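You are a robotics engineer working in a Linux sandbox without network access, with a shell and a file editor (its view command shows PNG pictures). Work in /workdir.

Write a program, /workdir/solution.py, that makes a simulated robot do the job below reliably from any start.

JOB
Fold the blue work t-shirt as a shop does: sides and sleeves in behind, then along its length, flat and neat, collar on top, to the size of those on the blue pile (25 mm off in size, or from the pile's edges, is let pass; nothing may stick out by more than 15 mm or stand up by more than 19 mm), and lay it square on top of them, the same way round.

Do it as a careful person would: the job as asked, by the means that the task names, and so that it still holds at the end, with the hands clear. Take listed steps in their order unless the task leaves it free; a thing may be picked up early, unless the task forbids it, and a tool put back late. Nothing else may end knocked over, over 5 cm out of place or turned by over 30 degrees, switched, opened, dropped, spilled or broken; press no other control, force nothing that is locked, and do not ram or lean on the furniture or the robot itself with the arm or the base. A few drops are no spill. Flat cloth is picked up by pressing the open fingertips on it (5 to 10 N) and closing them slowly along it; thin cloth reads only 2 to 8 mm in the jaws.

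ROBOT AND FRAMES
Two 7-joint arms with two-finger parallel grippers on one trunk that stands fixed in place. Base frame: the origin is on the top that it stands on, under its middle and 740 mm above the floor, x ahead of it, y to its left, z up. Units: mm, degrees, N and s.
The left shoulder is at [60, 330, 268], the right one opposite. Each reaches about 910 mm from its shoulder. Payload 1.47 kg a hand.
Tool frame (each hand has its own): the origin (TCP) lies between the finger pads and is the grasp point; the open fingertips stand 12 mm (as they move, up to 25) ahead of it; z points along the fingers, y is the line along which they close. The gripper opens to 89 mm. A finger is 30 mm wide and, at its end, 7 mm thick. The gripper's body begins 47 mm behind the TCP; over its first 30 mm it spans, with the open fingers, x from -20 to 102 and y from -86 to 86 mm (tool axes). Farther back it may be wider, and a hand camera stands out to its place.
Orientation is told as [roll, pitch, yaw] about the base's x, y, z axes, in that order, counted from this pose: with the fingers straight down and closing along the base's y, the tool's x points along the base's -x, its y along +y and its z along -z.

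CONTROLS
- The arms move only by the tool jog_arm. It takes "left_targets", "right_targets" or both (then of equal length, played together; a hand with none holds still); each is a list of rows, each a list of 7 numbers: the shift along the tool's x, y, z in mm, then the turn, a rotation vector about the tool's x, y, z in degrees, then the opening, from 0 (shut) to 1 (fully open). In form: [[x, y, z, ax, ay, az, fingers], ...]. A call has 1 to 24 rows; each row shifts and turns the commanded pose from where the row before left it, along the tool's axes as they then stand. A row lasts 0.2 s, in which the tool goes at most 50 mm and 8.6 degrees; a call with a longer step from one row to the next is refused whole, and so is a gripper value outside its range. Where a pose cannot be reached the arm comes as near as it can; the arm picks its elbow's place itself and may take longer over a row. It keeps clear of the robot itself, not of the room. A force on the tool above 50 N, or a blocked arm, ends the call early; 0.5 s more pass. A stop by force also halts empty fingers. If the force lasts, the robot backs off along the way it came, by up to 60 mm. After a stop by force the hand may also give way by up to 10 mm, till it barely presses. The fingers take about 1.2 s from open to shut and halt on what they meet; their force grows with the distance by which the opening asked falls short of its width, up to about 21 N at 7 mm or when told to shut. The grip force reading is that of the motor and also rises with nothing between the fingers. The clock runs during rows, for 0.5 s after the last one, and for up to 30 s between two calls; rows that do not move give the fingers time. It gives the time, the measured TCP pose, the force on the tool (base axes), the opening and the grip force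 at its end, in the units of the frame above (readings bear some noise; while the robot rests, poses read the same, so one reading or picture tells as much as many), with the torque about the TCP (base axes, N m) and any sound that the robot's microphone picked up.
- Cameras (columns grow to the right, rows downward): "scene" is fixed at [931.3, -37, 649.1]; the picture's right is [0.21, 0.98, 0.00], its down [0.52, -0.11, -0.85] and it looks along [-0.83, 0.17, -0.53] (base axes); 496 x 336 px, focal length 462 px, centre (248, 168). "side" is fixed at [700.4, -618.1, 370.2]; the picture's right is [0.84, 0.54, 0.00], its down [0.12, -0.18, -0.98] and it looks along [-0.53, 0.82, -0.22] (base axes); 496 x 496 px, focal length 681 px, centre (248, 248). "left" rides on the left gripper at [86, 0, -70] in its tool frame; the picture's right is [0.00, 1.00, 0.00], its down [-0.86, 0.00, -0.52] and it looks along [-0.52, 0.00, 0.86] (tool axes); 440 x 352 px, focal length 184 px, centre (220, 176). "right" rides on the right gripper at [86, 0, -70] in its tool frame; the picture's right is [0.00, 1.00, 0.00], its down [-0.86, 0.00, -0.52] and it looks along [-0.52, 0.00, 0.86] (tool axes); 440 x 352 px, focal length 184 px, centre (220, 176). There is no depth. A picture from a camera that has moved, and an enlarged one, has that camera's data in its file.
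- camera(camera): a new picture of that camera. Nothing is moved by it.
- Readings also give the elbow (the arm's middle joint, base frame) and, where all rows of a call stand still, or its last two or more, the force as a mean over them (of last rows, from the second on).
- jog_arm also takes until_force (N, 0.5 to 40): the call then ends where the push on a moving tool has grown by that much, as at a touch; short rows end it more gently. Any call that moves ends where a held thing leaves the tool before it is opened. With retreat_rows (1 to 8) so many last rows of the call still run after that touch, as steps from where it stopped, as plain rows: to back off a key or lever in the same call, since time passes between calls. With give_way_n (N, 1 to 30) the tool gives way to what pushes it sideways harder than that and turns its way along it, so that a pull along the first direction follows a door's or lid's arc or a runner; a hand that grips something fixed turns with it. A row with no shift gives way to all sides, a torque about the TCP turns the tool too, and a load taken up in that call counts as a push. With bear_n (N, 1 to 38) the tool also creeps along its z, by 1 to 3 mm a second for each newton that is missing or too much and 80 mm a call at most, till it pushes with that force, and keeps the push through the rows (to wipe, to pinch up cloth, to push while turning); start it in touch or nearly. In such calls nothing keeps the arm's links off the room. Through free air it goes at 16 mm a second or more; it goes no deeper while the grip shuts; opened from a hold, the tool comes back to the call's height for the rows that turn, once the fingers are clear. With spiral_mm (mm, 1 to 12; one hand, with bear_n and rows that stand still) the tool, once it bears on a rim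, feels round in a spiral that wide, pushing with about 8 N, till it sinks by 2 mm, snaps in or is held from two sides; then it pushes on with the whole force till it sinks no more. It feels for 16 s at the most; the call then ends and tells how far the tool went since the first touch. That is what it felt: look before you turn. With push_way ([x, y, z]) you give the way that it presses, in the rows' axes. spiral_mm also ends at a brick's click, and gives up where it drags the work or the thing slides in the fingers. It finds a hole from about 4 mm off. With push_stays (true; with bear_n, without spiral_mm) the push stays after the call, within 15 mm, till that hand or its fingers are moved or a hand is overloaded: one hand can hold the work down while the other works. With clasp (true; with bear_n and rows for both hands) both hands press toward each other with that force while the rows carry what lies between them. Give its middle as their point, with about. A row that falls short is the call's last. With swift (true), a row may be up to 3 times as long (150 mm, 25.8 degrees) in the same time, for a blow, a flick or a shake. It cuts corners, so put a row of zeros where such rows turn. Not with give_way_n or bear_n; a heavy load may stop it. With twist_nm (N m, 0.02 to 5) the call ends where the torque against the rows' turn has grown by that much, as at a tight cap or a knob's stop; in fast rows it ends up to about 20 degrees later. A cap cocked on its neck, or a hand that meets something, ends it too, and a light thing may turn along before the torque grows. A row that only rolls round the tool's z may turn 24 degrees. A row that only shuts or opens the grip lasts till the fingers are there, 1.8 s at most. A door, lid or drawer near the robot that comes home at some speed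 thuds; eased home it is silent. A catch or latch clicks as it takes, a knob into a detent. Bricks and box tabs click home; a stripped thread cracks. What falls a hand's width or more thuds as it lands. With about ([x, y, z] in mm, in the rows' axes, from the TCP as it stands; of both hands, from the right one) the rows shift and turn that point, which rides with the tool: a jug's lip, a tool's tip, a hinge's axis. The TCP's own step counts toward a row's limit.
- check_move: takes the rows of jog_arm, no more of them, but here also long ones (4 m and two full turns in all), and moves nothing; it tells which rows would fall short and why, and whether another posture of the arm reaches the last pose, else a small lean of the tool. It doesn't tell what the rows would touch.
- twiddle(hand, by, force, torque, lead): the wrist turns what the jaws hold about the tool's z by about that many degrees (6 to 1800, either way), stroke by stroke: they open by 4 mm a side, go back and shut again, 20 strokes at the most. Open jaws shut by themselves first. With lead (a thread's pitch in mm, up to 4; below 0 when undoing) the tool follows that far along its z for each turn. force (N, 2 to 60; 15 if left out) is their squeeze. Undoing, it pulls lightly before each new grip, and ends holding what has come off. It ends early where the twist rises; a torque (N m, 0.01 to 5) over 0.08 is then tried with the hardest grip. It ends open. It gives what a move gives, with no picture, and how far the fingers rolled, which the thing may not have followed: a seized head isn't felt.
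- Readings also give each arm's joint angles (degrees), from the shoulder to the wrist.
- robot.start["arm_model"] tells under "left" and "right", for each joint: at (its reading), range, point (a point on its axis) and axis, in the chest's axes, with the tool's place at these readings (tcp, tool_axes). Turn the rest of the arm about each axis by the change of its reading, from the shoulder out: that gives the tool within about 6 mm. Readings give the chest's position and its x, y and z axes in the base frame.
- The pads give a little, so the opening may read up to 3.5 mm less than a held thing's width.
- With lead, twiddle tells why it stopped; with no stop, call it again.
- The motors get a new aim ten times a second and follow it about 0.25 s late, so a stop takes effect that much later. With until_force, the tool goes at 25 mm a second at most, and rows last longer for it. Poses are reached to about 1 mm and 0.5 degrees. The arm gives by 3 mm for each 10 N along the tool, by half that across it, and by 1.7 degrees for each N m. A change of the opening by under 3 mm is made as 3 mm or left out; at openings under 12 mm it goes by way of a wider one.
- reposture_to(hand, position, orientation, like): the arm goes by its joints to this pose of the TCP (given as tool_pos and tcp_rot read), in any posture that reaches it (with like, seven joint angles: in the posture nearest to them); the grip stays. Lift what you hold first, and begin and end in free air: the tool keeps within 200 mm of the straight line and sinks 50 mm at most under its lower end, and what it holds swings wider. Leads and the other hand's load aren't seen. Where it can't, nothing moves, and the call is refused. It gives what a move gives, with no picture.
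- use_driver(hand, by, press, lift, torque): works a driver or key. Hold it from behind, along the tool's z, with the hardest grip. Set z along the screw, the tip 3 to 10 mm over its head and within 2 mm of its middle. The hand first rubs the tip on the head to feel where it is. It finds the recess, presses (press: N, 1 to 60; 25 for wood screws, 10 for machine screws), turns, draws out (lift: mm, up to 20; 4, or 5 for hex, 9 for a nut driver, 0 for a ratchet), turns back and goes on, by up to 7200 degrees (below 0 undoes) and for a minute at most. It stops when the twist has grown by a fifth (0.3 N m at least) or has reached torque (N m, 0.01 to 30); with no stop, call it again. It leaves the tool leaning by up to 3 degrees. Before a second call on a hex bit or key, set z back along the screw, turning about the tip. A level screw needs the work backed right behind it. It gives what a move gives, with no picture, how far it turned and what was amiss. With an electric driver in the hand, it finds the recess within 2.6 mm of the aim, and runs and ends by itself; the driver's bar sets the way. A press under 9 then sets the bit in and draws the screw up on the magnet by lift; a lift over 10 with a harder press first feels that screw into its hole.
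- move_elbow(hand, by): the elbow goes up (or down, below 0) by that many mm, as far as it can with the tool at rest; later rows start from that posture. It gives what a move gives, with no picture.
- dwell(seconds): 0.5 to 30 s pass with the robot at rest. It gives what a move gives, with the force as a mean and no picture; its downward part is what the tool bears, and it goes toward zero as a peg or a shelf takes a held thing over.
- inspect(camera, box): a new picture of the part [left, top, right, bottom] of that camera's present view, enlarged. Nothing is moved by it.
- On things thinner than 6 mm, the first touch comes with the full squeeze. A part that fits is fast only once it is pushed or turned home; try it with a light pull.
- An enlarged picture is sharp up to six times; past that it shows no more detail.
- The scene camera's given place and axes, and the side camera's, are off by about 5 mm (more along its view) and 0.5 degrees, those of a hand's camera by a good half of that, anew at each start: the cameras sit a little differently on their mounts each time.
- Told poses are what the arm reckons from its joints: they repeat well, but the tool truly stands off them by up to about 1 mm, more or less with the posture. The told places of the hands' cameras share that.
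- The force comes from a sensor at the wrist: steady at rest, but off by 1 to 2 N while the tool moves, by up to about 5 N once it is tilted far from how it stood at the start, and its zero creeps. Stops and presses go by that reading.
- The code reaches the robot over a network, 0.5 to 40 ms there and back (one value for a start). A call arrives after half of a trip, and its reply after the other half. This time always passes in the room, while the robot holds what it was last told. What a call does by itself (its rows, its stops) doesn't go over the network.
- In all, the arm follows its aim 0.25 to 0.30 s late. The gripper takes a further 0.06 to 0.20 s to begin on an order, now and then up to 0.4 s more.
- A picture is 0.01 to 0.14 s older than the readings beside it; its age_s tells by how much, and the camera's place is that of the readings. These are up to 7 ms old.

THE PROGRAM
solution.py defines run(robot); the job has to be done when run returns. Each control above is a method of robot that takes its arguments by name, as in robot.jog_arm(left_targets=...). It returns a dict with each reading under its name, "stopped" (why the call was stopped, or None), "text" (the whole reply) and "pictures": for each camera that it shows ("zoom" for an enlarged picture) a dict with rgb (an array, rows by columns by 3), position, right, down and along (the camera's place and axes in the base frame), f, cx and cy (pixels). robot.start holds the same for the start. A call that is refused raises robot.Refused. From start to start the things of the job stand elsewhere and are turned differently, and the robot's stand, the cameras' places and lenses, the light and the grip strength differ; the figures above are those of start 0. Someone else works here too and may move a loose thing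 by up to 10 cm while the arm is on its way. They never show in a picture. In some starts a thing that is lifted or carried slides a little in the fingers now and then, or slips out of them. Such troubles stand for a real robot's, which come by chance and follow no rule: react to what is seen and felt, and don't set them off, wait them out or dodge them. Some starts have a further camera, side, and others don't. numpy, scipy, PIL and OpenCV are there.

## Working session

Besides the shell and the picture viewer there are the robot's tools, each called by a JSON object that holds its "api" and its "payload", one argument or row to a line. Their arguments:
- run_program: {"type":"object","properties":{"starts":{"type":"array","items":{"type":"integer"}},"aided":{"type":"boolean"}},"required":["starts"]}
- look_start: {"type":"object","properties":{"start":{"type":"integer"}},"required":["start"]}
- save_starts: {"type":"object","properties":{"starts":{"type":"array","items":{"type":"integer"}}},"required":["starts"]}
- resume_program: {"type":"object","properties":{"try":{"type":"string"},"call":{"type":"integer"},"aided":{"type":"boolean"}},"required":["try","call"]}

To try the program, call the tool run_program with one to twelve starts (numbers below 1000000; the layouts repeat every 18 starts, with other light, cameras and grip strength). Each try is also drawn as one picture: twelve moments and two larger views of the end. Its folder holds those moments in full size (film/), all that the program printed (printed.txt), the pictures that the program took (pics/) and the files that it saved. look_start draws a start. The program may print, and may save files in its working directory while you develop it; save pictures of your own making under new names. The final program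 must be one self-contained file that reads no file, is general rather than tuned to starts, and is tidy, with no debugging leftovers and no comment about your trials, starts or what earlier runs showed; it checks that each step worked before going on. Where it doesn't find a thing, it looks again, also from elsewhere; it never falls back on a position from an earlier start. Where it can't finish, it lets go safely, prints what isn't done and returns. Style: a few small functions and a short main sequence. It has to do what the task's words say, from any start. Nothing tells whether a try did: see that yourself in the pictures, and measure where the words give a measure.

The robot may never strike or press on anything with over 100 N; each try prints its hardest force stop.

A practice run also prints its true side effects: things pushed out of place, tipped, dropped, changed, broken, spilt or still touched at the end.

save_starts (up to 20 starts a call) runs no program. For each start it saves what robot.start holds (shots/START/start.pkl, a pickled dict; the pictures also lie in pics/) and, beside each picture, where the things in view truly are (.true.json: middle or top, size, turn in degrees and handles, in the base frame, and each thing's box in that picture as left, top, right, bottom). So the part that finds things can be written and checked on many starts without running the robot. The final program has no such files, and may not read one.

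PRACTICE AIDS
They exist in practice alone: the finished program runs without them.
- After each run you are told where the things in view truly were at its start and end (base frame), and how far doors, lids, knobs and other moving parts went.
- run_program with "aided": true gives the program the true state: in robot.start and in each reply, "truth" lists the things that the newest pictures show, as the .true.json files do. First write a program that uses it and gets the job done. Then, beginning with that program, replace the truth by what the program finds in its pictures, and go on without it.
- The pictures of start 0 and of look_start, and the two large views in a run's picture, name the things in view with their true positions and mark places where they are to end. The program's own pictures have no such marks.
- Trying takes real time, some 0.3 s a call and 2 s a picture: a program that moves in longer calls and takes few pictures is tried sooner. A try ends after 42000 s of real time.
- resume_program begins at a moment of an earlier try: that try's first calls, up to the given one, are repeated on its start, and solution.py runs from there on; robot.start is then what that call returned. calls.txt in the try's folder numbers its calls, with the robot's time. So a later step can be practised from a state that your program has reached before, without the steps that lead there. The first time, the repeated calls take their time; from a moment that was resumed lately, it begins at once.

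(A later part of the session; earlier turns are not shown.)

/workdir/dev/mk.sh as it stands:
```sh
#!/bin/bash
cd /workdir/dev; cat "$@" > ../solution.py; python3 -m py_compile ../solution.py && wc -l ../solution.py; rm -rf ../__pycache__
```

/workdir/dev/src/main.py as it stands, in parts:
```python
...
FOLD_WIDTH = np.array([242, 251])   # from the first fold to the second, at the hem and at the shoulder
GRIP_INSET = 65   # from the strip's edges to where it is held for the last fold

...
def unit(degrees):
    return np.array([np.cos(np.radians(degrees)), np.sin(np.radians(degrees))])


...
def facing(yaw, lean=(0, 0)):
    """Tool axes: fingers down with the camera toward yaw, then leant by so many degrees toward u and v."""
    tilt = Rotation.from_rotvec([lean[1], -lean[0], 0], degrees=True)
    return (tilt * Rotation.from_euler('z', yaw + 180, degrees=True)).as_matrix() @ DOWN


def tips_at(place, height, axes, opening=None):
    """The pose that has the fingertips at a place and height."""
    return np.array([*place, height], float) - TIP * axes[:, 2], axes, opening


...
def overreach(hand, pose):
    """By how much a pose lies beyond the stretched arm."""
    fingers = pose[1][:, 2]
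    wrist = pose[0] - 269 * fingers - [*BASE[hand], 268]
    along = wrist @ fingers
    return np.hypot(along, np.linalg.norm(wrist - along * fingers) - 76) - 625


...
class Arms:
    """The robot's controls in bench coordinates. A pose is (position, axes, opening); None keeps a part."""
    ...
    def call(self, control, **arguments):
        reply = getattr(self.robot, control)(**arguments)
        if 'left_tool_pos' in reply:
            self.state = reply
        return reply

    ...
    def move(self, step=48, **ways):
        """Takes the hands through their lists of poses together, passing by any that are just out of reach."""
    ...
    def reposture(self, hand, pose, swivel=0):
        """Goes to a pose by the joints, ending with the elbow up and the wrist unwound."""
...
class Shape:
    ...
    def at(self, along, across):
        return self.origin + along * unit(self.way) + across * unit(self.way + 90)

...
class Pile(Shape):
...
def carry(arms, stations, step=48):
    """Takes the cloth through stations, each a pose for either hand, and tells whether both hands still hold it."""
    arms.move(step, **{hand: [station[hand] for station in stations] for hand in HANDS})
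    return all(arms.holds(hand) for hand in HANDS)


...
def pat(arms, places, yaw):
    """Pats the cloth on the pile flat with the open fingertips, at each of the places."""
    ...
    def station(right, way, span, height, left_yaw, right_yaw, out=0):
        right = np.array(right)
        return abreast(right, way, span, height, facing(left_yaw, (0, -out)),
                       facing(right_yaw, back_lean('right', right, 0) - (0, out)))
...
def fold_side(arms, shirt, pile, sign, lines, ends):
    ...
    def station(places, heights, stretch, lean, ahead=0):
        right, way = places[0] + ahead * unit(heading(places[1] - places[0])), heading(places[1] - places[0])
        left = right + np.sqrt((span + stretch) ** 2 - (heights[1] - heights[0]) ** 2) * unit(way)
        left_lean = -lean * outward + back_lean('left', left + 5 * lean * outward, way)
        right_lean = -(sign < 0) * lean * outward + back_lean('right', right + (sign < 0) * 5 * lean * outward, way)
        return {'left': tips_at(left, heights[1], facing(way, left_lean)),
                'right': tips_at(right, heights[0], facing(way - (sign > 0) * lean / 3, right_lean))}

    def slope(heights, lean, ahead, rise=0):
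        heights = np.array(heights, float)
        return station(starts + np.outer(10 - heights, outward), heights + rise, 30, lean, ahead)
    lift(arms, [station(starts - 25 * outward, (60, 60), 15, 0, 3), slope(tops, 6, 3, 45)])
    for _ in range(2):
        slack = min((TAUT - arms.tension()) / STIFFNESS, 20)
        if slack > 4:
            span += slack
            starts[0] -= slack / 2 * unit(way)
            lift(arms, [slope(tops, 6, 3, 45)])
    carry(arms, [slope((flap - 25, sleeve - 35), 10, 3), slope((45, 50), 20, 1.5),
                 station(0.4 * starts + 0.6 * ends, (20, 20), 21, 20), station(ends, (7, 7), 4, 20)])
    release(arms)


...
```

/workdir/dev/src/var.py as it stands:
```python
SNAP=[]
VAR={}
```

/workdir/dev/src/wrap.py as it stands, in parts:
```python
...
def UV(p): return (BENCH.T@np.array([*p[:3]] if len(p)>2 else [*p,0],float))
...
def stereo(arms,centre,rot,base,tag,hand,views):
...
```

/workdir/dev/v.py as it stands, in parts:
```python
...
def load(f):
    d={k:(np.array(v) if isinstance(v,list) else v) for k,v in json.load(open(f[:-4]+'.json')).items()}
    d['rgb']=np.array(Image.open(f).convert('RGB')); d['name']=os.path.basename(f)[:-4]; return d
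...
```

```bash
cd /workdir/dev; cat src/expE.py; tail -32 ../runs/027_start245/log.txt | cut -c1-110; cat ../runs/028_start253/calls.txt | tail -16;  cat ../runs/028_start247/calls.txt | tail -16; ls ../runs | tail -40 | tr '\n' ' '
```

```text
def tag(arms,t):
    arms.tag=t
    if not arms.real: arms.robot.tag=t
def look_pack(arms):
    arms.reposture('right',tips_at((150,-400),200,facing(-20)))
    colours = arms.look('left', np.array((560, 60)), 470, 18)
    mask = largest(is_blue(colours) & (PLACES[...,0]<622)); s=Shape(mask,np.array([465,-150.]),90)
    s.align([-1,1],-120,80); return s
def e2(arms,X):
    s=look_pack(arms); tag(arms,'e2'); arms.log(X)
    tip=s.end(1,np.arange(-100,100,4)).max(); at=tip-X['back']; lanes=at+np.linspace(-40,0,5)
    near,far=np.median(s.side(1,lanes)),np.median(s.side(-1,lanes)); way=s.way-90
    span=X['span']; right=s.at(at,(near+far+span)/2); L=(0,12); o=X['open']
    arms.log('PACK',tip,near,far,way)
    top,low=astride(right,120,way,span,L),astride(right,24,way,span,L)
    for h in ('right','left'): arms.reposture(h,top[h],10)
    arms.move(step=30, **{h:[(*top[h][:2],o),low[h]] for h in HANDS})
    arms.rows({h:[[0,0,0,0,0,0,g] for g in np.linspace(o,0,X['n'])] for h in HANDS},bear_n=X['force']); snap(arms)
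    if min(arms.state[h+'_gripper_width'] for h in HANDS)<X['need']: arms.log('TOO THIN')
    else:
        span+=X['ten']; r=np.array([465-span/2,0]); L=(0,20)
        carry(arms,[astride(right+(0,-10),70,way,span,(0,12))]); snap(arms)
        carry(arms,[astride(r+(0,-170),230,0,span,L),astride(r+(0,-300),345,0,span,L)]); snap(arms)
        carry(arms,[astride(r+(0,-310),280,0,span,L),astride(r+(0,-260),215,0,span,L),astride(r+(0,-110),75,0,span,L),astride(r+(0,-40),26,0,span,(0,12))]); snap(arms)
    if X['force9']: arms.rows({h:[[0,0,0,0,0,0,0]]*2+[[0,0,0,0,0,0,g] for g in np.linspace(0,o,7)[1:]] for h in HANDS},bear_n=X['force9'])
    else: arms.set_fingers(HANDS,o)
    arms.move(**{h:[(arms.pose(h)[0]+[0,0,90],None,None)] for h in HANDS}); snap(arms)
    arms.move(left=[tips_at((750,-100),250,facing(-20))])
    stereo(arms,np.array([465,-150.]),0,0,X['name'],hand='right',yaw=10)
def run(robot):
    arms=Arms(robot); tag(arms,'D')
    if not arms.real:
        s=astride(np.array([250,-155.]),16,-72,158,(15,58))
        arms.reposture('right',s['right'],22); arms.reposture('left',s['left'],25); arms.opening={h:0 for h in HANDS}
        robot.cloth=robot.put([(-170,135),(188,135),(188,-135),(-170,-135)],np.array([465,-150.]),90); robot.text=None
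    right=arms.tips('right')[:2]; d=arms.tips('left')[:2]-right; way=heading(d); span=np.linalg.norm(d)+2; L=(15,58)
    r=np.array([465-span/2,0])
    carry(arms,[astride(right + (20, 0), 130, way + 8, span, L), astride(right + (70, 0), 270, way + 28, span, L),astride((400, -130), 380, -10, span, L),astride(r+(20,-20),345,0,span,L)])
    carry(arms,[astride(r+(10,-30),290,0,span,L),astride(r+(0,-80),225,0,span,(15,50)),astride(r+(0,-230),85,0,span,(15,38)),astride(r+(0,-305),14,0,span,(15,33))])
    arms.set_fingers(HANDS,.3)
    arms.move(**{h:[(arms.pose(h)[0]+[-6,-25,12],None,None),(arms.pose(h)[0]+[-30,-35,110],None,None)] for h in HANDS})
    arms.move(left=[tips_at((750,-100),250,facing(-20))])
    stereo(arms,np.array([465,-150.]),0,0,'D',hand='right',yaw=10)
    for X in (dict(name='a',back=72,span=175,open=.7,n=8,force=9,need=10.5,ten=3,force9=5),dict(name='b',back=76,span=190,open=.85,n=10,force=12,need=10.5,ten=3,force9=0)):
        try: e2(arms,X)
        except Trouble as t: arms.log(t); snap(arms); break
103 flatten t218.5 r5512 |l [786, -2, 78] F[-0.4, 0.2, 0.1] w48.8 q[-19, 23, -6, 109, 3, 49, -62] |r [350, -30
104 flatten t224.1 r5610 |l [815, -190, 77] F[-0.4, 0.5, -0.4] w48.8 q[-9, 45, -1, 72, 1, 62, -46] |r [350, -3
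105 flatten t227.5 r5655 |l [822, -238, 107] F[-0.4, 0.2, 0.3] w48.8 q[-9, 48, 2, 64, 3, 64, -46] |r [350, -30
106 flatten t230.0 r5658 |l [580, -11, 107] F[-0.2, -0.1, 0.0] w48.8 q[-10, -12, -1, 147, 0, 45, 42] |r [350, 
107 flatten t235.4 r5743 |l [604, -128, 77] F[-0.6, 0.3, 0.0] w48.8 q[-5, 8, 4, 129, -1, 42, 54] |r [350, -300
108 flatten t240.8 r5811 |l [801, -227, 107] F[-0.8, -0.7, 0.6] w48.8 q[-6, 42, 2, 75, -6, 60, 51] |r [350, -3
109 flatten t246.3 r5877 |l [830, -93, 76] F[-0.4, -0.1, 0.2] w48.8 q[-20, 37, 2, 86, -2, 57, 37] |r [350, -30
110 flatten t250.9 r5924 |l [819, 27, 107] F[-0.7, -0.1, -0.1] w48.8 q[-29, 24, 1, 101, 0, 55, 25] |r [350, -3
111 see_stack t253.7 r5926 |l [690, 51, 374] F[-0.6, 0.6, 0.0] w48.8 q[-38, -19, -4, 116, 29, 75, -78] |r [350
   pic 112 left [[616, 4, 45], [768, 31, 44], [631, -48, 57], [734, 13, 45], [718, 75, 41]] top 70.0 pile[716,
OUTLINE [-177. -135.] [177. 163.] pushed [52. 16.]
113 push_pile t255.7 r5928 |l [525, -44, 134] F[-0.5, -0.4, 0.9] w48.8 q[5, -26, 1, 156, -19, 43, -108] |r [35
114 push_pile t257.4 r5931 |l [524, -44, 4] F[-1.0, -0.3, 0.4] w61.6 q[-5, 0, 4, 160, -47, 16, -83] |r [350, -
115 push_pile t261.0 r5977 |l [621, 4, 4] F[-2.3, 0.1, -0.3] w61.6 q[-18, 6, -2, 155, -40, 7, -123] |r [350, -
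116 push_pile t261.8 r5989 |l [596, 5, 15] F[-0.6, -0.2, 0.5] w61.6 q[-17, 0, -1, 160, -39, 8, -122] |r [350, 
117 push_pile t263.8 r5996 |l [597, 7, 143] F[-0.8, -0.4, 0.7] w61.6 q[-9, -25, -4, 156, -14, 36, -144] |r [35
PUSH [-52. -16.]
118 see_stack t265.9 r5997 |l [691, 51, 375] F[-0.5, 0.2, 0.4] w61.6 q[-40, -19, -2, 116, 30, 75, -78] |r [350
   pic 119 left [[693, 25, 45], [849, 8, 44], [693, -28, 57], [810, 1, 45], [812, 65, 41]] top 70.0 pile[762, 
120 stereo t267.3 r5999 |l [678, 108, 223] F[-0.7, 0.1, -0.1] w61.6 q[-44, -24, -2, 144, 36, 50, -83] |r [350,
121 stereo t268.6 r6000 |l [677, 107, 224] F[-0.7, 0.1, 0.1] w88.8 q[-44, -24, -2, 144, 35, 50, -82] |r [350, 
   pic 122 left [[693, 25, 45], [849, 8, 44], [693, -28, 57], [810, 1, 45], [812, 65, 41]] top 70.0 pile[762, 
123 stereo t270.7 r6001 |l [816, 91, 225] F[-1.0, 0.6, 0.0] w88.8 q[-42, 2, -2, 118, 36, 48, -81] |r [350, -30
   pic 124 left [[693, 25, 45], [849, 8, 44], [693, -28, 57], [810, 1, 45], [812, 65, 41]] top 70.0 pile[762, 
125 stereo t272.1 r6003 |l [802, -29, 223] F[-0.9, 0.6, 0.2] w88.8 q[-33, 3, 4, 119, 34, 39, -67] |r [350, -30
   pic 126 left [[693, 25, 45], [849, 8, 44], [693, -28, 57], [810, 1, 45], [812, 65, 41]] top 70.0 pile[762, 
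127 stereo t274.1 r6004 |l [664, -13, 223] F[-0.6, 0.4, 0.5] w88.8 q[-33, -24, 8, 146, 38, 39, -66] |r [350, -
   pic 128 left [[693, 25, 45], [849, 8, 44], [693, -28, 57], [810, 1, 45], [812, 65, 41]] top 70.0 pile[762, 
129 stereo t276.2 r6006 |l [650, -120, 223] F[-0.7, 0.3, 0.4] w88.8 q[-29, -17, 20, 141, 36, 31, -51] |r [350,
   pic 130 left [[693, 25, 45], [849, 8, 44], [693, -28, 57], [810, 1, 45], [812, 65, 41]] top 70.0 pile[762, 
131 stereo t278.4 r6008 |l [789, -138, 224] F[-0.8, 0.3, 0.2] w88.8 q[-32, 8, 16, 114, 24, 33, -49] |r [350, -
   pic 132 left [[693, 25, 45], [849, 8, 44], [693, -28, 57], [810, 1, 45], [812, 65, 41]] top 70.0 pile[762, 
90 194.4 s jog_arm
91 197.0 s jog_arm
92 199.5 s reposture_to
93 204.9 s jog_arm
94 211.0 s jog_arm
95 217.2 s jog_arm
96 221.7 s jog_arm
97 224.6 s reposture_to
98 224.6 s camera
99 226.4 s reposture_to
100 228.7 s jog_arm
101 231.5 s jog_arm
102 232.2 s jog_arm
103 233.4 s jog_arm
104 235.1 s reposture_to
105 235.1 s camera
88 199.4 s jog_arm
89 202.0 s jog_arm
90 205.2 s reposture_to
91 210.5 s jog_arm
92 216.6 s jog_arm
93 222.8 s jog_arm
94 227.4 s jog_arm
95 230.3 s reposture_to
96 230.3 s camera
97 232.1 s reposture_to
98 233.7 s jog_arm
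99 236.8 s jog_arm
100 237.5 s jog_arm
101 238.8 s jog_arm
102 240.6 s reposture_to
103 240.6 s camera
025_start218 025_start219 025_start220 025_start221 026_start222 026_start223 026_start224 026_start225 026_start226 026_start227 026_start228 026_start229 026_start230 026_start231 026_start232 026_start233 027_start234 027_start235 027_start236 027_start237 027_start238 027_start239 027_start240 027_start241 027_start242 027_start243 027_start244 027_start245 028_start246 028_start247 028_start248 028_start249 028_start250 028_start251 028_start252 028_start253 028_start254 028_start255 028_start256 028_start257 
```

```bash
cd /workdir/dev; cp ../solution.py final_028.py; cat > src/expT.py <<'E'

class P0(Pile):
    def __init__(s,o,w,W=268,L=350): s.origin=np.array(o,float); s.way=w; s.width=W; s.length=L; s.pushed=np.zeros(2)
def truthpile(arms):
    r=arms.call('camera',camera='left'); f=[x for x in r['truth'] if 'folded' in x['name']][0]
    rot=f['yaw']-45
    return P0(UV(f['centre'])[:2]-5*unit(rot+90)*0,rot+90,271,352)
def tuck(arms,pile,sign,alongs,gap0=0,height=25,opening=.5,lean0=0):
    inward=pile.way-sign*90
    def pusher(along,gap,h,lean):
        return tips_at(pile.at(along,sign*(pile.width/2+22+gap+max(-lean,0)/2)),h+15*abs(unit(lean)[1]),facing(inward+180,lean*unit(inward)),opening)
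    lean=next((l for l in range(lean0,-40,-2) if all(overreach('left',pusher(a,40,height,l))<-5 for a in alongs)),-40)
    arms.reposture('left',pusher(alongs[0],40,130,lean))
    arms.move(30,left=[pusher(alongs[0],40,100,lean),pusher(alongs[0],40,height,lean)])
    for a in alongs: arms.move(14,left=[pusher(a,g,height,lean) for g in (35,gap0,gap0,35)]) 
    arms.move(left=[pusher(alongs[-1],40,140,lean)])
def shot(arms,pile,tag):
    views=[(pile.at(a,c),-60) for a,c in ((130,70),(130,-70),(10,-70),(10,70),(-100,70),(-100,-70))]
    stereo(arms,pile.origin,pile.way-90,39,tag,'left',views)
def run(robot):
    arms=Arms(robot); pile=truthpile(arms); arms.tag='tuck'
    tuck(arms,pile,1,(110,85,20,-5)); shot(arms,pile,'t1')
    pile=truthpile(arms)
    tuck(arms,pile,1,(110,85,20,-5),gap0=-12,height=42); shot(arms,pile,'t2')
    pile=truthpile(arms)
    pat(arms,[pile.at(a,100) for a in (100,75,5,-20)],pile.way-90); shot(arms,pile,'t3')
E
./mk.sh src/main.py src/wrap.py src/var.py src/expT.py
```

```text
852 ../solution.py
```

{"api": "resume_program", "payload": {
  "try": "027_start245",
  "call": 112,
  "aided": true
}}

```text
start 245: the program ran to its end; ended at 334 s after 59 calls; force stops 0; side effects: none; picture: runs/029_start245/film.png
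truly, at the start (base frame, mm): blue work t-shirt middle [316.0, 99.0, 17.0], its own corners (two of the hem, then the upper outer ends) [[294.0, -104.0, 2.0], [338.0, 75.0, 6.0], [339.0, -7.0, 1.0], [120.0, -100.0, 3.0]], the middle of its top edge [115.0, 115.0, 6.0], 29% lying open; folded blue t-shirt middle [606.0, 482.0, 29.0], turned 39.0 degrees; folded blue t-shirt middle [604.0, 486.0, 9.0], turned 36.0 degrees
truly, at the end (base frame, mm): blue work t-shirt middle [576.0, 428.0, 50.0], its own corners (two of the hem, then the upper outer ends) [[432.0, 439.0, 43.0], [522.0, 565.0, 44.0], [480.0, 411.0, 54.0], [510.0, 528.0, 45.0]], the middle of its top edge [455.0, 561.0, 41.0], 28% lying open; folded blue t-shirt middle [574.0, 439.0, 29.0], turned 55.0 degrees; folded blue t-shirt middle [567.0, 437.0, 9.0], turned 51.0 degrees
```

```bash
cd /workdir/dev; grep -v -E 'stereo|pic' ../runs/029_start245/log.txt | cut -c1-100; grep pic ../runs/029_start245/log.txt | awk 'NR%6==1' | cut -c1-160; for t in t1 t2 t3; do python3 me.py 29 $t; done; python3 hm.py 29
```

```text
2 tuck t255.6 r2 |l [502, -21, 129] F[-0.4, -0.1, 0.3] w48.8 q[-2, -26, 1, 155, 0, 51, -127] |r [350
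3 tuck t256.9 r3 |l [503, -21, 25] F[-0.7, 0.3, 0.3] w44.8 q[-2, -8, 0, 161, 0, 27, -127] |r [350, -
4 tuck t259.1 r28 |l [508, -20, 26] F[-0.3, 0.0, 0.1] w44.8 q[-2, -8, -1, 160, 0, 28, -128] |r [350,
5 tuck t261.5 r50 |l [512, -46, 25] F[-0.2, -0.1, -0.1] w44.8 q[0, -4, 1, 157, 0, 27, -125] |r [350,
6 tuck t264.5 r69 |l [523, -109, 25] F[-0.4, -0.1, 0.0] w44.8 q[2, 4, 3, 146, -1, 30, -119] |r [350,
7 tuck t266.9 r91 |l [528, -134, 25] F[-0.4, -0.2, 0.1] w44.8 q[3, 8, 4, 141, 0, 31, -118] |r [350, 
8 tuck t268.2 r92 |l [523, -135, 140] F[-0.3, 0.0, -0.2] w44.8 q[3, -7, 5, 136, 1, 51, -118] |r [350
23 tuck t284.0 r107 |l [503, -22, 130] F[-0.4, 0.1, -0.2] w88.8 q[-3, -26, 1, 154, 0, 51, -127] |r [
24 tuck t285.4 r109 |l [502, -21, 42] F[-0.6, 0.0, -0.4] w44.4 q[-2, -12, 1, 160, 0, 32, -127] |r [3
25 tuck t288.0 r135 |l [508, -20, 43] F[-0.4, -0.4, -0.1] w44.4 q[-2, -12, 0, 160, 0, 31, -127] |r [
26 tuck t290.7 r164 |l [512, -45, 41] F[-0.1, 0.1, 0.0] w44.4 q[-1, -7, 1, 156, 0, 32, -125] |r [350
27 tuck t294.1 r191 |l [523, -109, 42] F[-0.4, 0.1, 0.2] w44.4 q[2, 2, 4, 146, 0, 33, -119] |r [350,
28 tuck t296.9 r220 |l [528, -134, 42] F[-0.4, 0.0, 0.0] w44.4 q[2, 6, 5, 140, -1, 34, -117] |r [350
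29 tuck t298.1 r223 |l [522, -135, 141] F[-0.6, -0.1, 0.0] w44.4 q[3, -7, 5, 136, 1, 52, -118] |r [3
44 tuck t313.6 r240 |l [601, -14, 107] F[-0.3, -0.1, -0.2] w88.8 q[-18, -8, 5, 143, 1, 45, 42] |r [3
45 tuck t319.0 r346 |l [620, -132, 76] F[-0.6, 0.1, -0.2] w48.8 q[-7, 11, 5, 126, -2, 44, 54] |r [35
46 tuck t319.8 r353 |l [622, -132, 107] F[-0.4, 0.1, -0.3] w48.8 q[-7, 8, 5, 125, -1, 48, 54] |r [35
   pic 1 left [[616, 4, 45], [768, 31, 44], [631, -48, 57], [734, 13, 45], [718, 75, 41]] top 70.0 pile[716, -95, 29]/10 pile[710, -92, 9]/6
   pic 21 left [[616, 4, 45], [769, 30, 44], [631, -48, 57], [734, 13, 45], [718, 75, 41]] top 71.0 pile[716, -95, 29]/10 pile[710, -92, 9]/6
   pic 40 left [[616, 4, 44], [769, 30, 44], [630, -49, 57], [734, 13, 45], [718, 75, 41]] top 76.0 pile[716, -95, 29]/10 pile[710, -92, 9]/6
   pic 55 left [[616, 5, 43], [769, 30, 44], [630, -49, 54], [734, 13, 45], [718, 75, 41]] top 70.0 pile[716, -95, 29]/10 pile[710, -92, 9]/6
245  W296 [-158,138] L357 [-174,183] | -133/127 -139/126 -151/128 -154/131 -154/136 | fold -174 -174 -171 | (110,-169) (107,185) (-118,163) (-125,-170) (32,167) top 32
245  W290 [-152,138] L357 [-174,183] | -133/127 -138/126 -140/128 -149/131 -140/136 | fold -174 -174 -171 | (110,-169) (128,166) (-117,164) (-125,-170) (32,167) top 37
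245  W300 [-162,138] L357 [-174,183] | -133/127 -139/126 -145/128 -158/131 -146/136 | fold -173 -173 -171 | (110,-169) (108,184) (-124,158) (-126,-169) (32,167) top 31
29/245 t1 top 32 med 17 p99 26  (-82,115,6) (73,115,5) (-76,62,18) (36,103,6) (32,167,2)
29/245 t2 top 37 med 17 p99 32  (-82,115,5) (73,115,5) (-77,61,18) (36,103,6) (32,167,2)
29/245 t3 top 31 med 17 p99 26  (-81,116,4) (73,115,5) (-77,61,15) (36,103,6) (32,167,2)
```

View /workdir/dev/o.png

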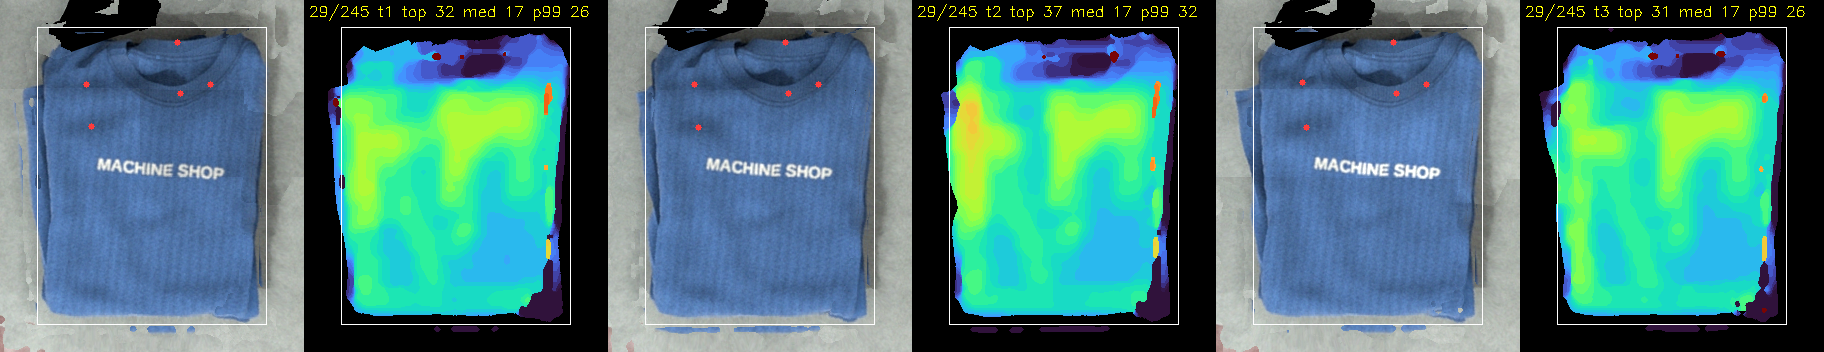

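```bash
cd /workdir/dev; python3 - <<'E'
import pickle,glob
for r in sorted(glob.glob('/workdir/runs/027_*/stereo.pkl'))[:12]:
    S=pickle.load(open(r,'rb'))[-1]; w=S['work']
    print({k:v for k,v in w.items() if k not in('name','own_corners','neck','box')}, round(S['rot']+45))
E
cat $(ls /workdir/shots/*/pics/*left.true.json | head -1) | head -c 1500
```

```text
{'centre': [565.0, 446.0, 50.0], 'corners': [[768.0, 477.0, 45.0], [503.0, 659.0, 46.0], [360.0, 414.0, 37.0], [640.0, 254.0, 55.0]], 'top_z': 72.0, 'lies_open': 0.28} 57
{'centre': [620.0, 467.0, 51.0], 'corners': [[825.0, 483.0, 59.0], [549.0, 675.0, 52.0], [405.0, 450.0, 40.0], [682.0, 274.0, 56.0]], 'top_z': 77.0, 'lies_open': 0.27} 55
{'centre': [650.0, 457.0, 50.0], 'corners': [[855.0, 448.0, 53.0], [606.0, 673.0, 48.0], [437.0, 442.0, 47.0], [697.0, 259.0, 55.0]], 'top_z': 70.0, 'lies_open': 0.29} 50
{'centre': [635.0, 480.0, 51.0], 'corners': [[837.0, 478.0, 56.0], [598.0, 700.0, 48.0], [422.0, 477.0, 37.0], [675.0, 282.0, 55.0]], 'top_z': 70.0, 'lies_open': 0.28} 50
{'centre': [597.0, 449.0, 52.0], 'corners': [[793.0, 455.0, 46.0], [544.0, 663.0, 27.0], [394.0, 431.0, 47.0], [663.0, 257.0, 49.0]], 'top_z': 72.0, 'lies_open': 0.28} 56
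{'centre': [596.0, 505.0, 52.0], 'corners': [[623.0, 727.0, 45.0], [398.0, 561.0, 40.0], [583.0, 308.0, 54.0], [788.0, 441.0, 50.0]], 'top_z': 75.0, 'lies_open': 0.27} 35
{'centre': [632.0, 485.0, 50.0], 'corners': [[836.0, 529.0, 46.0], [530.0, 683.0, 49.0], [429.0, 423.0, 49.0], [731.0, 310.0, 48.0]], 'top_z': 71.0, 'lies_open': 0.28} 64
{'centre': [638.0, 466.0, 51.0], 'corners': [[843.0, 431.0, 49.0], [618.0, 688.0, 44.0], [430.0, 505.0, 45.0], [647.0, 263.0, 58.0]], 'top_z': 72.0, 'lies_open': 0.28} 41
{'centre': [643.0, 456.0, 51.0], 'corners': [[623.0, 671.0, 54.0], [427.0, 488.0, 42.0], [660.0, 259.0, 47.0], [848.0, 427.0, 47.0]], 'top_z': 72.0, 'lies_open': 0.27} 45
{'centre': [673.0, 468.0, 51.0], 'corners': [[879.0, 468.0, 45.0], [622.0, 690.0, 46.0], [459.0, 461.0, 46.0], [718.0, 273.0, 46.0]], 'top_z': 70.0, 'lies_open': 0.28} 52
{'centre': [637.0, 462.0, 51.0], 'corners': [[651.0, 685.0, 56.0], [433.0, 518.0, 47.0], [626.0, 261.0, 56.0], [830.0, 403.0, 46.0]], 'top_z': 76.0, 'lies_open': 0.28} 36
{'centre': [608.0, 459.0, 50.0], 'corners': [[577.0, 682.0, 30.0], [414.0, 524.0, 48.0], [616.0, 259.0, 44.0], [799.0, 406.0, 55.0]], 'top_z': 70.0, 'lies_open': 0.28} 38
{"time_s": 0.0, "things": [{"name": "blue work t-shirt", "centre": [260.0, -3.0, 17.0], "corners": [[427.0, 184.0, 35.0], [52.0, 43.0, 3.0], [77.0, -224.0, 3.0], [368.0, -62.0, 10.0]], "top_z": 65.0, "own_corners": [[237.0, -206.0, 2.0], [282.0, -28.0, 6.0], [282.0, -110.0, 1.0], [63.0, -201.0, 3.0]], "lies_open": 0.29, "neck": [60.0, 14.0, 6.0], "box": [0, 0, 200, 139]}, {"name": "folded blue t-shirt", "centre": [540.0, 449.0, 29.0], "size": [286.0, 372.0, 20.0], "yaw": 45.0, "tilt": 0, "foot_top_z": [20.0, 39.0], "box": [225, 84, 416, 244]}, {"name": "folded blue t-shirt", "centre": [535.0, 451.0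, 9.0], "size": [286.0, 372.0, 20.0], "yaw": 42.0, "tilt": 0, "foot_top_z": [-4.0, 22.0], "box": [221, 83, 355, 190]}]}
```

```bash
cd /workdir/dev; cp src/main.py src/main_dev.py; python3 - <<'E'
p='src/main_dev.py'; s=open(p).read()
def rep(a,b):
    global s
    assert s.count(a)==1,(s.count(a),a); s=s.replace(a,b)
rep('''    carry(arms, [slope((flap - 25, sleeve - 35), 10, 3), slope((45, 50), 20, 1.5),
                 station(0.4 * starts + 0.6 * ends, (20, 20), 21, 20), station(ends, (7, 7), 4, 20)])
''','''    carry(arms, [slope((flap - 25, sleeve - 35), 10, 3), *([slope((KEEP, KEEP + 10), 20, 1.5)] if KEEP else []),
                 station(ends - BACK * outward, (HIGH, HIGH + 5), 25, 20), station(ends, (7, 7), 4, 20)])
''')
rep("GRIP_INSET = 65","KEEP, BACK, HIGH = 60, 28, 42\nGRIP_INSET = 65")
open(p,'w').write(s)
open('src/var.py','w').write("SNAP=[]\nVAR={k:dict(KEEP=0) for k in range(1,18,2)}\n")
E
./mk.sh src/main_dev.py src/wrap.py src/var.py; python3 fake2.py 0 6 7 8 9 2>&1 | grep -v 'Not done'
```

```text
827 ../solution.py
start 6
208 {'wall': (61, 'up', 'spread'), 'back': (-42, 'up', 'fold_wall_side'), 'arms': (32, 'Lbody-Rf2', 'spread'), 'self': (18, 'r wri-sho', 'fold_front_side'), 'pole': (32, 'r body', 'spread'), 'lim': (2, 'r J4', 'fold_wall_side'), 'short': (0, 'left', 'stereo')}
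start 7
206 {'wall': (68, 'up', 'spread'), 'back': (-42, 'up', 'fold_wall_side'), 'arms': (40, 'Lsho-Rf2', 'lay_on_pile'), 'self': (18, 'r wri-sho', 'fold_front_side'), 'pole': (32, 'r body', 'spread'), 'lim': (2, 'r J4', 'fold_wall_side'), 'short': (0, 'left', 'stereo')}
start 8
206 {'wall': (67, 'up', 'spread'), 'back': (-42, 'up', 'fold_wall_side'), 'arms': (39, 'Lsho-Rf2', 'lay_on_pile'), 'self': (18, 'r wri-sho', 'fold_front_side'), 'pole': (32, 'r body', 'spread'), 'lim': (2, 'r J4', 'fold_wall_side'), 'short': (0, 'left', 'stereo')}
start 9
206 {'wall': (76, 'elb', 'spread'), 'back': (-42, 'up', 'fold_wall_side'), 'self': (18, 'r wri-sho', 'fold_front_side'), 'pole': (32, 'r body', 'spread'), 'lim': (2, 'r J4', 'fold_wall_side'), 'short': (0, 'left', 'stereo'), 'arms': (39, 'Lbody-Rf2', 'spread')}
```

{"api": "run_program", "payload": {
  "starts": [258,259,260,261,262,263,264,265,266,267,268,269],
  "aided": true
}}

```text
start 258: the program ran to its end; ended at 253 s after 120 calls; force stops 0; side effects: none; picture: runs/030_start258/film.png
truly, at the start (base frame, mm): blue work t-shirt middle [298.0, 120.0, 17.0], its own corners (two of the hem, then the upper outer ends) [[286.0, -84.0, 2.0], [321.0, 96.0, 6.0], [327.0, 15.0, 1.0], [112.0, -89.0, 3.0]], the middle of its top edge [97.0, 126.0, 6.0], 29% lying open; folded blue t-shirt middle [622.0, 501.0, 29.0], turned 63.0 degrees; folded blue t-shirt middle [620.0, 499.0, 9.0], turned 61.0 degrees
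truly, at the end (base frame, mm): blue work t-shirt middle [630.0, 504.0, 51.0], its own corners (two of the hem, then the upper outer ends) [[496.0, 477.0, 43.0], [554.0, 601.0, 48.0], [516.0, 493.0, 53.0], [547.0, 583.0, 50.0]], the middle of its top edge [473.0, 583.0, 41.0], 28% lying open; folded blue t-shirt middle [620.0, 500.0, 29.0], turned 64.0 degrees; folded blue t-shirt middle [624.0, 507.0, 9.0], turned 63.0 degrees

start 259: the program ran to its end; ended at 257 s after 117 calls; force stops 0; side effects: none; picture: runs/030_start259/film.png
truly, at the start (base frame, mm): blue work t-shirt middle [322.0, 77.0, 17.0], its own corners (two of the hem, then the upper outer ends) [[290.0, -124.0, 2.0], [343.0, 52.0, 6.0], [340.0, -30.0, 1.0], [116.0, -112.0, 3.0]], the middle of its top edge [123.0, 103.0, 6.0], 29% lying open; folded blue t-shirt middle [635.0, 475.0, 29.0], turned 39.0 degrees; folded blue t-shirt middle [633.0, 480.0, 9.0], turned 37.0 degrees
truly, at the end (base frame, mm): blue work t-shirt middle [642.0, 455.0, 52.0], its own corners (two of the hem, then the upper outer ends) [[476.0, 491.0, 42.0], [578.0, 546.0, 52.0], [541.0, 499.0, 56.0], [576.0, 524.0, 52.0]], the middle of its top edge [530.0, 582.0, 41.0], 28% lying open; folded blue t-shirt middle [635.0, 471.0, 29.0], turned 41.0 degrees; folded blue t-shirt middle [637.0, 480.0, 9.0], turned 37.0 degrees

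start 260: the program ran to its end; ended at 249 s after 121 calls; force stops 0; side effects: none; picture: runs/030_start260/film.png
truly, at the start (base frame, mm): blue work t-shirt middle [328.0, 87.0, 17.0], its own corners (two of the hem, then the upper outer ends) [[296.0, -115.0, 2.0], [349.0, 61.0, 6.0], [346.0, -21.0, 1.0], [123.0, -102.0, 3.0]], the middle of its top edge [129.0, 113.0, 6.0], 29% lying open; folded blue t-shirt middle [630.0, 478.0, 29.0], turned 44.0 degrees; folded blue t-shirt middle [625.0, 481.0, 9.0], turned 41.0 degrees
truly, at the end (base frame, mm): blue work t-shirt middle [631.0, 471.0, 50.0], its own corners (two of the hem, then the upper outer ends) [[512.0, 520.0, 46.0], [591.0, 594.0, 54.0], [535.0, 518.0, 53.0], [577.0, 552.0, 44.0]], the middle of its top edge [510.0, 605.0, 41.0], 29% lying open; folded blue t-shirt middle [631.0, 476.0, 29.0], turned 46.0 degrees; folded blue t-shirt middle [629.0, 482.0, 9.0], turned 42.0 degrees

start 261: the program ran to its end; ended at 254 s after 120 calls; force stops 0; side effects: none; picture: runs/030_start261/film.png
truly, at the start (base frame, mm): blue work t-shirt middle [365.0, 66.0, 17.0], its own corners (two of the hem, then the upper outer ends) [[339.0, -137.0, 2.0], [386.0, 40.0, 6.0], [386.0, -41.0, 1.0], [165.0, -130.0, 3.0]], the middle of its top edge [164.0, 85.0, 6.0], 29% lying open
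truly, at the end (base frame, mm): blue work t-shirt middle [659.0, 465.0, 51.0], its own corners (two of the hem, then the upper outer ends) [[548.0, 489.0, 50.0], [609.0, 563.0, 45.0], [538.0, 487.0, 55.0], [596.0, 538.0, 40.0]], the middle of its top edge [535.0, 596.0, 41.0], 28% lying open; folded blue t-shirt middle [658.0, 467.0, 29.0], turned 51.0 degrees; folded blue t-shirt middle [654.0, 468.0, 9.0], turned 48.0 degrees

start 262: the program ran to its end; ended at 256 s after 129 calls; force stops 0; side effects: none; picture: runs/030_start262/film.png
truly, at the start (base frame, mm): blue work t-shirt middle [283.0, 124.0, 17.0], its own corners (two of the hem, then the upper outer ends) [[248.0, -77.0, 2.0], [303.0, 98.0, 6.0], [299.0, 17.0, 1.0], [74.0, -61.0, 3.0]], the middle of its top edge [84.0, 153.0, 6.0], 29% lying open; folded blue t-shirt middle [622.0, 475.0, 29.0], turned 36.0 degrees; folded blue t-shirt middle [618.0, 477.0, 9.0], turned 34.0 degrees
truly, at the end (base frame, mm): blue work t-shirt middle [635.0, 453.0, 51.0], its own corners (two of the hem, then the upper outer ends) [[484.0, 505.0, 42.0], [608.0, 584.0, 44.0], [554.0, 510.0, 62.0], [573.0, 518.0, 53.0]], the middle of its top edge [535.0, 600.0, 41.0], 29% lying open; folded blue t-shirt middle [626.0, 468.0, 29.0], turned 36.0 degrees; folded blue t-shirt middle [627.0, 473.0, 9.0], turned 35.0 degrees

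start 263: the program ran to its end; ended at 266 s after 131 calls; force stops 0; side effects: none; picture: runs/030_start263/film.png
truly, at the start (base frame, mm): blue work t-shirt middle [316.0, 99.0, 17.0], its own corners (two of the hem, then the upper outer ends) [[294.0, -104.0, 2.0], [338.0, 75.0, 6.0], [339.0, -7.0, 1.0], [120.0, -100.0, 3.0]], the middle of its top edge [115.0, 115.0, 6.0], 29% lying open; folded blue t-shirt middle [606.0, 482.0, 29.0], turned 39.0 degrees; folded blue t-shirt middle [604.0, 486.0, 9.0], turned 36.0 degrees
truly, at the end (base frame, mm): blue work t-shirt middle [638.0, 461.0, 51.0], its own corners (two of the hem, then the upper outer ends) [[506.0, 537.0, 48.0], [570.0, 562.0, 46.0], [527.0, 499.0, 65.0], [565.0, 516.0, 45.0]], the middle of its top edge [526.0, 594.0, 41.0], 26% lying open; folded blue t-shirt middle [623.0, 475.0, 29.0], turned 40.0 degrees; folded blue t-shirt middle [625.0, 484.0, 9.0], turned 39.0 degrees

start 264: the program ran to its end; ended at 255 s after 128 calls; force stops 0; side effects: none; picture: runs/030_start264/film.png
truly, at the start (base frame, mm): blue work t-shirt middle [285.0, 129.0, 17.0], its own corners (two of the hem, then the upper outer ends) [[261.0, -74.0, 2.0], [306.0, 104.0, 6.0], [307.0, 22.0, 1.0], [88.0, -69.0, 3.0]], the middle of its top edge [84.0, 146.0, 6.0], 29% lying open; folded blue t-shirt middle [637.0, 475.0, 29.0], turned 33.0 degrees; folded blue t-shirt middle [631.0, 474.0, 9.0], turned 31.0 degrees
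truly, at the end (base frame, mm): blue work t-shirt middle [666.0, 459.0, 52.0], its own corners (two of the hem, then the upper outer ends) [[572.0, 544.0, 47.0], [662.0, 596.0, 43.0], [583.0, 537.0, 57.0], [592.0, 505.0, 46.0]], the middle of its top edge [573.0, 603.0, 42.0], 28% lying open; folded blue t-shirt middle [655.0, 467.0, 29.0], turned 31.0 degrees; folded blue t-shirt middle [654.0, 468.0, 9.0], turned 29.0 degrees

start 265: the program ran to its end; ended at 249 s after 118 calls; force stops 0; side effects: none; picture: runs/030_start265/film.png
truly, at the start (base frame, mm): blue work t-shirt middle [286.0, 141.0, 17.0], its own corners (two of the hem, then the upper outer ends) [[286.0, -64.0, 2.0], [311.0, 119.0, 6.0], [321.0, 38.0, 1.0], [113.0, -78.0, 3.0]], the middle of its top edge [85.0, 135.0, 6.0], 29% lying open; folded blue t-shirt middle [594.0, 529.0, 29.0], turned 43.0 degrees; folded blue t-shirt middle [589.0, 532.0, 9.0], turned 41.0 degrees
truly, at the end (base frame, mm): blue work t-shirt middle [597.0, 501.0, 51.0], its own corners (two of the hem, then the upper outer ends) [[454.0, 542.0, 43.0], [531.0, 608.0, 49.0], [495.0, 504.0, 54.0], [503.0, 560.0, 42.0]], the middle of its top edge [486.0, 641.0, 42.0], 28% lying open; folded blue t-shirt middle [593.0, 518.0, 29.0], turned 45.0 degrees; folded blue t-shirt middle [593.0, 525.0, 9.0], turned 42.0 degrees

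start 266: the program ran to its end; ended at 246 s after 119 calls; force stops 0; side effects: none; picture: runs/030_start266/film.png
truly, at the start (base frame, mm): blue work t-shirt middle [322.0, 87.0, 17.0], its own corners (two of the hem, then the upper outer ends) [[314.0, -117.0, 2.0], [345.0, 64.0, 6.0], [352.0, -17.0, 1.0], [140.0, -125.0, 3.0]], the middle of its top edge [121.0, 89.0, 6.0], 29% lying open; folded blue t-shirt middle [616.0, 482.0, 29.0], turned 47.0 degrees
truly, at the end (base frame, mm): blue work t-shirt middle [625.0, 467.0, 51.0], its own corners (two of the hem, then the upper outer ends) [[500.0, 506.0, 46.0], [559.0, 591.0, 44.0], [515.0, 458.0, 56.0], [542.0, 509.0, 48.0]], the middle of its top edge [493.0, 595.0, 41.0], 28% lying open; folded blue t-shirt middle [615.0, 478.0, 29.0], turned 52.0 degrees; folded blue t-shirt middle [608.0, 477.0, 9.0], turned 48.0 degrees

start 267: the program ran to its end; ended at 259 s after 124 calls; force stops 0; side effects: none; picture: runs/030_start267/film.png
truly, at the start (base frame, mm): blue work t-shirt middle [320.0, 94.0, 17.0], its own corners (two of the hem, then the upper outer ends) [[307.0, -110.0, 2.0], [343.0, 70.0, 6.0], [348.0, -12.0, 1.0], [133.0, -114.0, 3.0]], the middle of its top edge [119.0, 101.0, 6.0], 29% lying open; folded blue t-shirt middle [587.0, 511.0, 29.0], turned 46.0 degrees; folded blue t-shirt middle [581.0, 512.0, 9.0], turned 43.0 degrees
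truly, at the end (base frame, mm): blue work t-shirt middle [594.0, 500.0, 50.0], its own corners (two of the hem, then the upper outer ends) [[447.0, 522.0, 46.0], [533.0, 610.0, 49.0], [484.0, 493.0, 55.0], [531.0, 606.0, 51.0]], the middle of its top edge [485.0, 639.0, 41.0], 28% lying open; folded blue t-shirt middle [586.0, 509.0, 29.0], turned 49.0 degrees; folded blue t-shirt middle [582.0, 510.0, 9.0], turned 46.0 degrees

start 268: the program ran to its end; ended at 261 s after 124 calls; force stops 0; side effects: none; picture: runs/030_start268/film.png
truly, at the start (base frame, mm): blue work t-shirt middle [278.0, 27.0, 17.0], its own corners (two of the hem, then the upper outer ends) [[257.0, -177.0, 2.0], [300.0, 2.0, 6.0], [302.0, -80.0, 1.0], [83.0, -173.0, 3.0]], the middle of its top edge [78.0, 42.0, 6.0], 29% lying open; folded blue t-shirt middle [534.0, 442.0, 29.0], turned 61.0 degrees; folded blue t-shirt middle [529.0, 438.0, 9.0], turned 58.0 degrees
truly, at the end (base frame, mm): blue work t-shirt middle [557.0, 457.0, 50.0], its own corners (two of the hem, then the upper outer ends) [[411.0, 429.0, 42.0], [495.0, 568.0, 48.0], [459.0, 498.0, 53.0], [465.0, 508.0, 45.0]], the middle of its top edge [408.0, 549.0, 41.0], 29% lying open; folded blue t-shirt middle [543.0, 468.0, 29.0], turned 58.0 degrees; folded blue t-shirt middle [540.0, 469.0, 9.0], turned 56.0 degrees
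Not done: the shirt overhangs the pile's edge by 26 mm

start 269: the program ran to its end; ended at 245 s after 117 calls; force stops 0; side effects: none; picture: runs/030_start269/film.png
truly, at the start (base frame, mm): blue work t-shirt middle [314.0, 119.0, 17.0], its own corners (two of the hem, then the upper outer ends) [[270.0, -81.0, 2.0], [333.0, 92.0, 6.0], [325.0, 11.0, 1.0], [98.0, -58.0, 3.0]], the middle of its top edge [116.0, 156.0, 6.0], 29% lying open; folded blue t-shirt middle [570.0, 519.0, 29.0], turned 46.0 degrees; folded blue t-shirt middle [563.0, 520.0, 9.0], turned 43.0 degrees
truly, at the end (base frame, mm): blue work t-shirt middle [585.0, 506.0, 50.0], its own corners (two of the hem, then the upper outer ends) [[443.0, 546.0, 47.0], [521.0, 614.0, 41.0], [465.0, 515.0, 61.0], [524.0, 567.0, 51.0]], the middle of its top edge [477.0, 618.0, 41.0], 27% lying open; folded blue t-shirt middle [570.0, 517.0, 29.0], turned 49.0 degrees; folded blue t-shirt middle [564.0, 518.0, 9.0], turned 46.0 degrees
```

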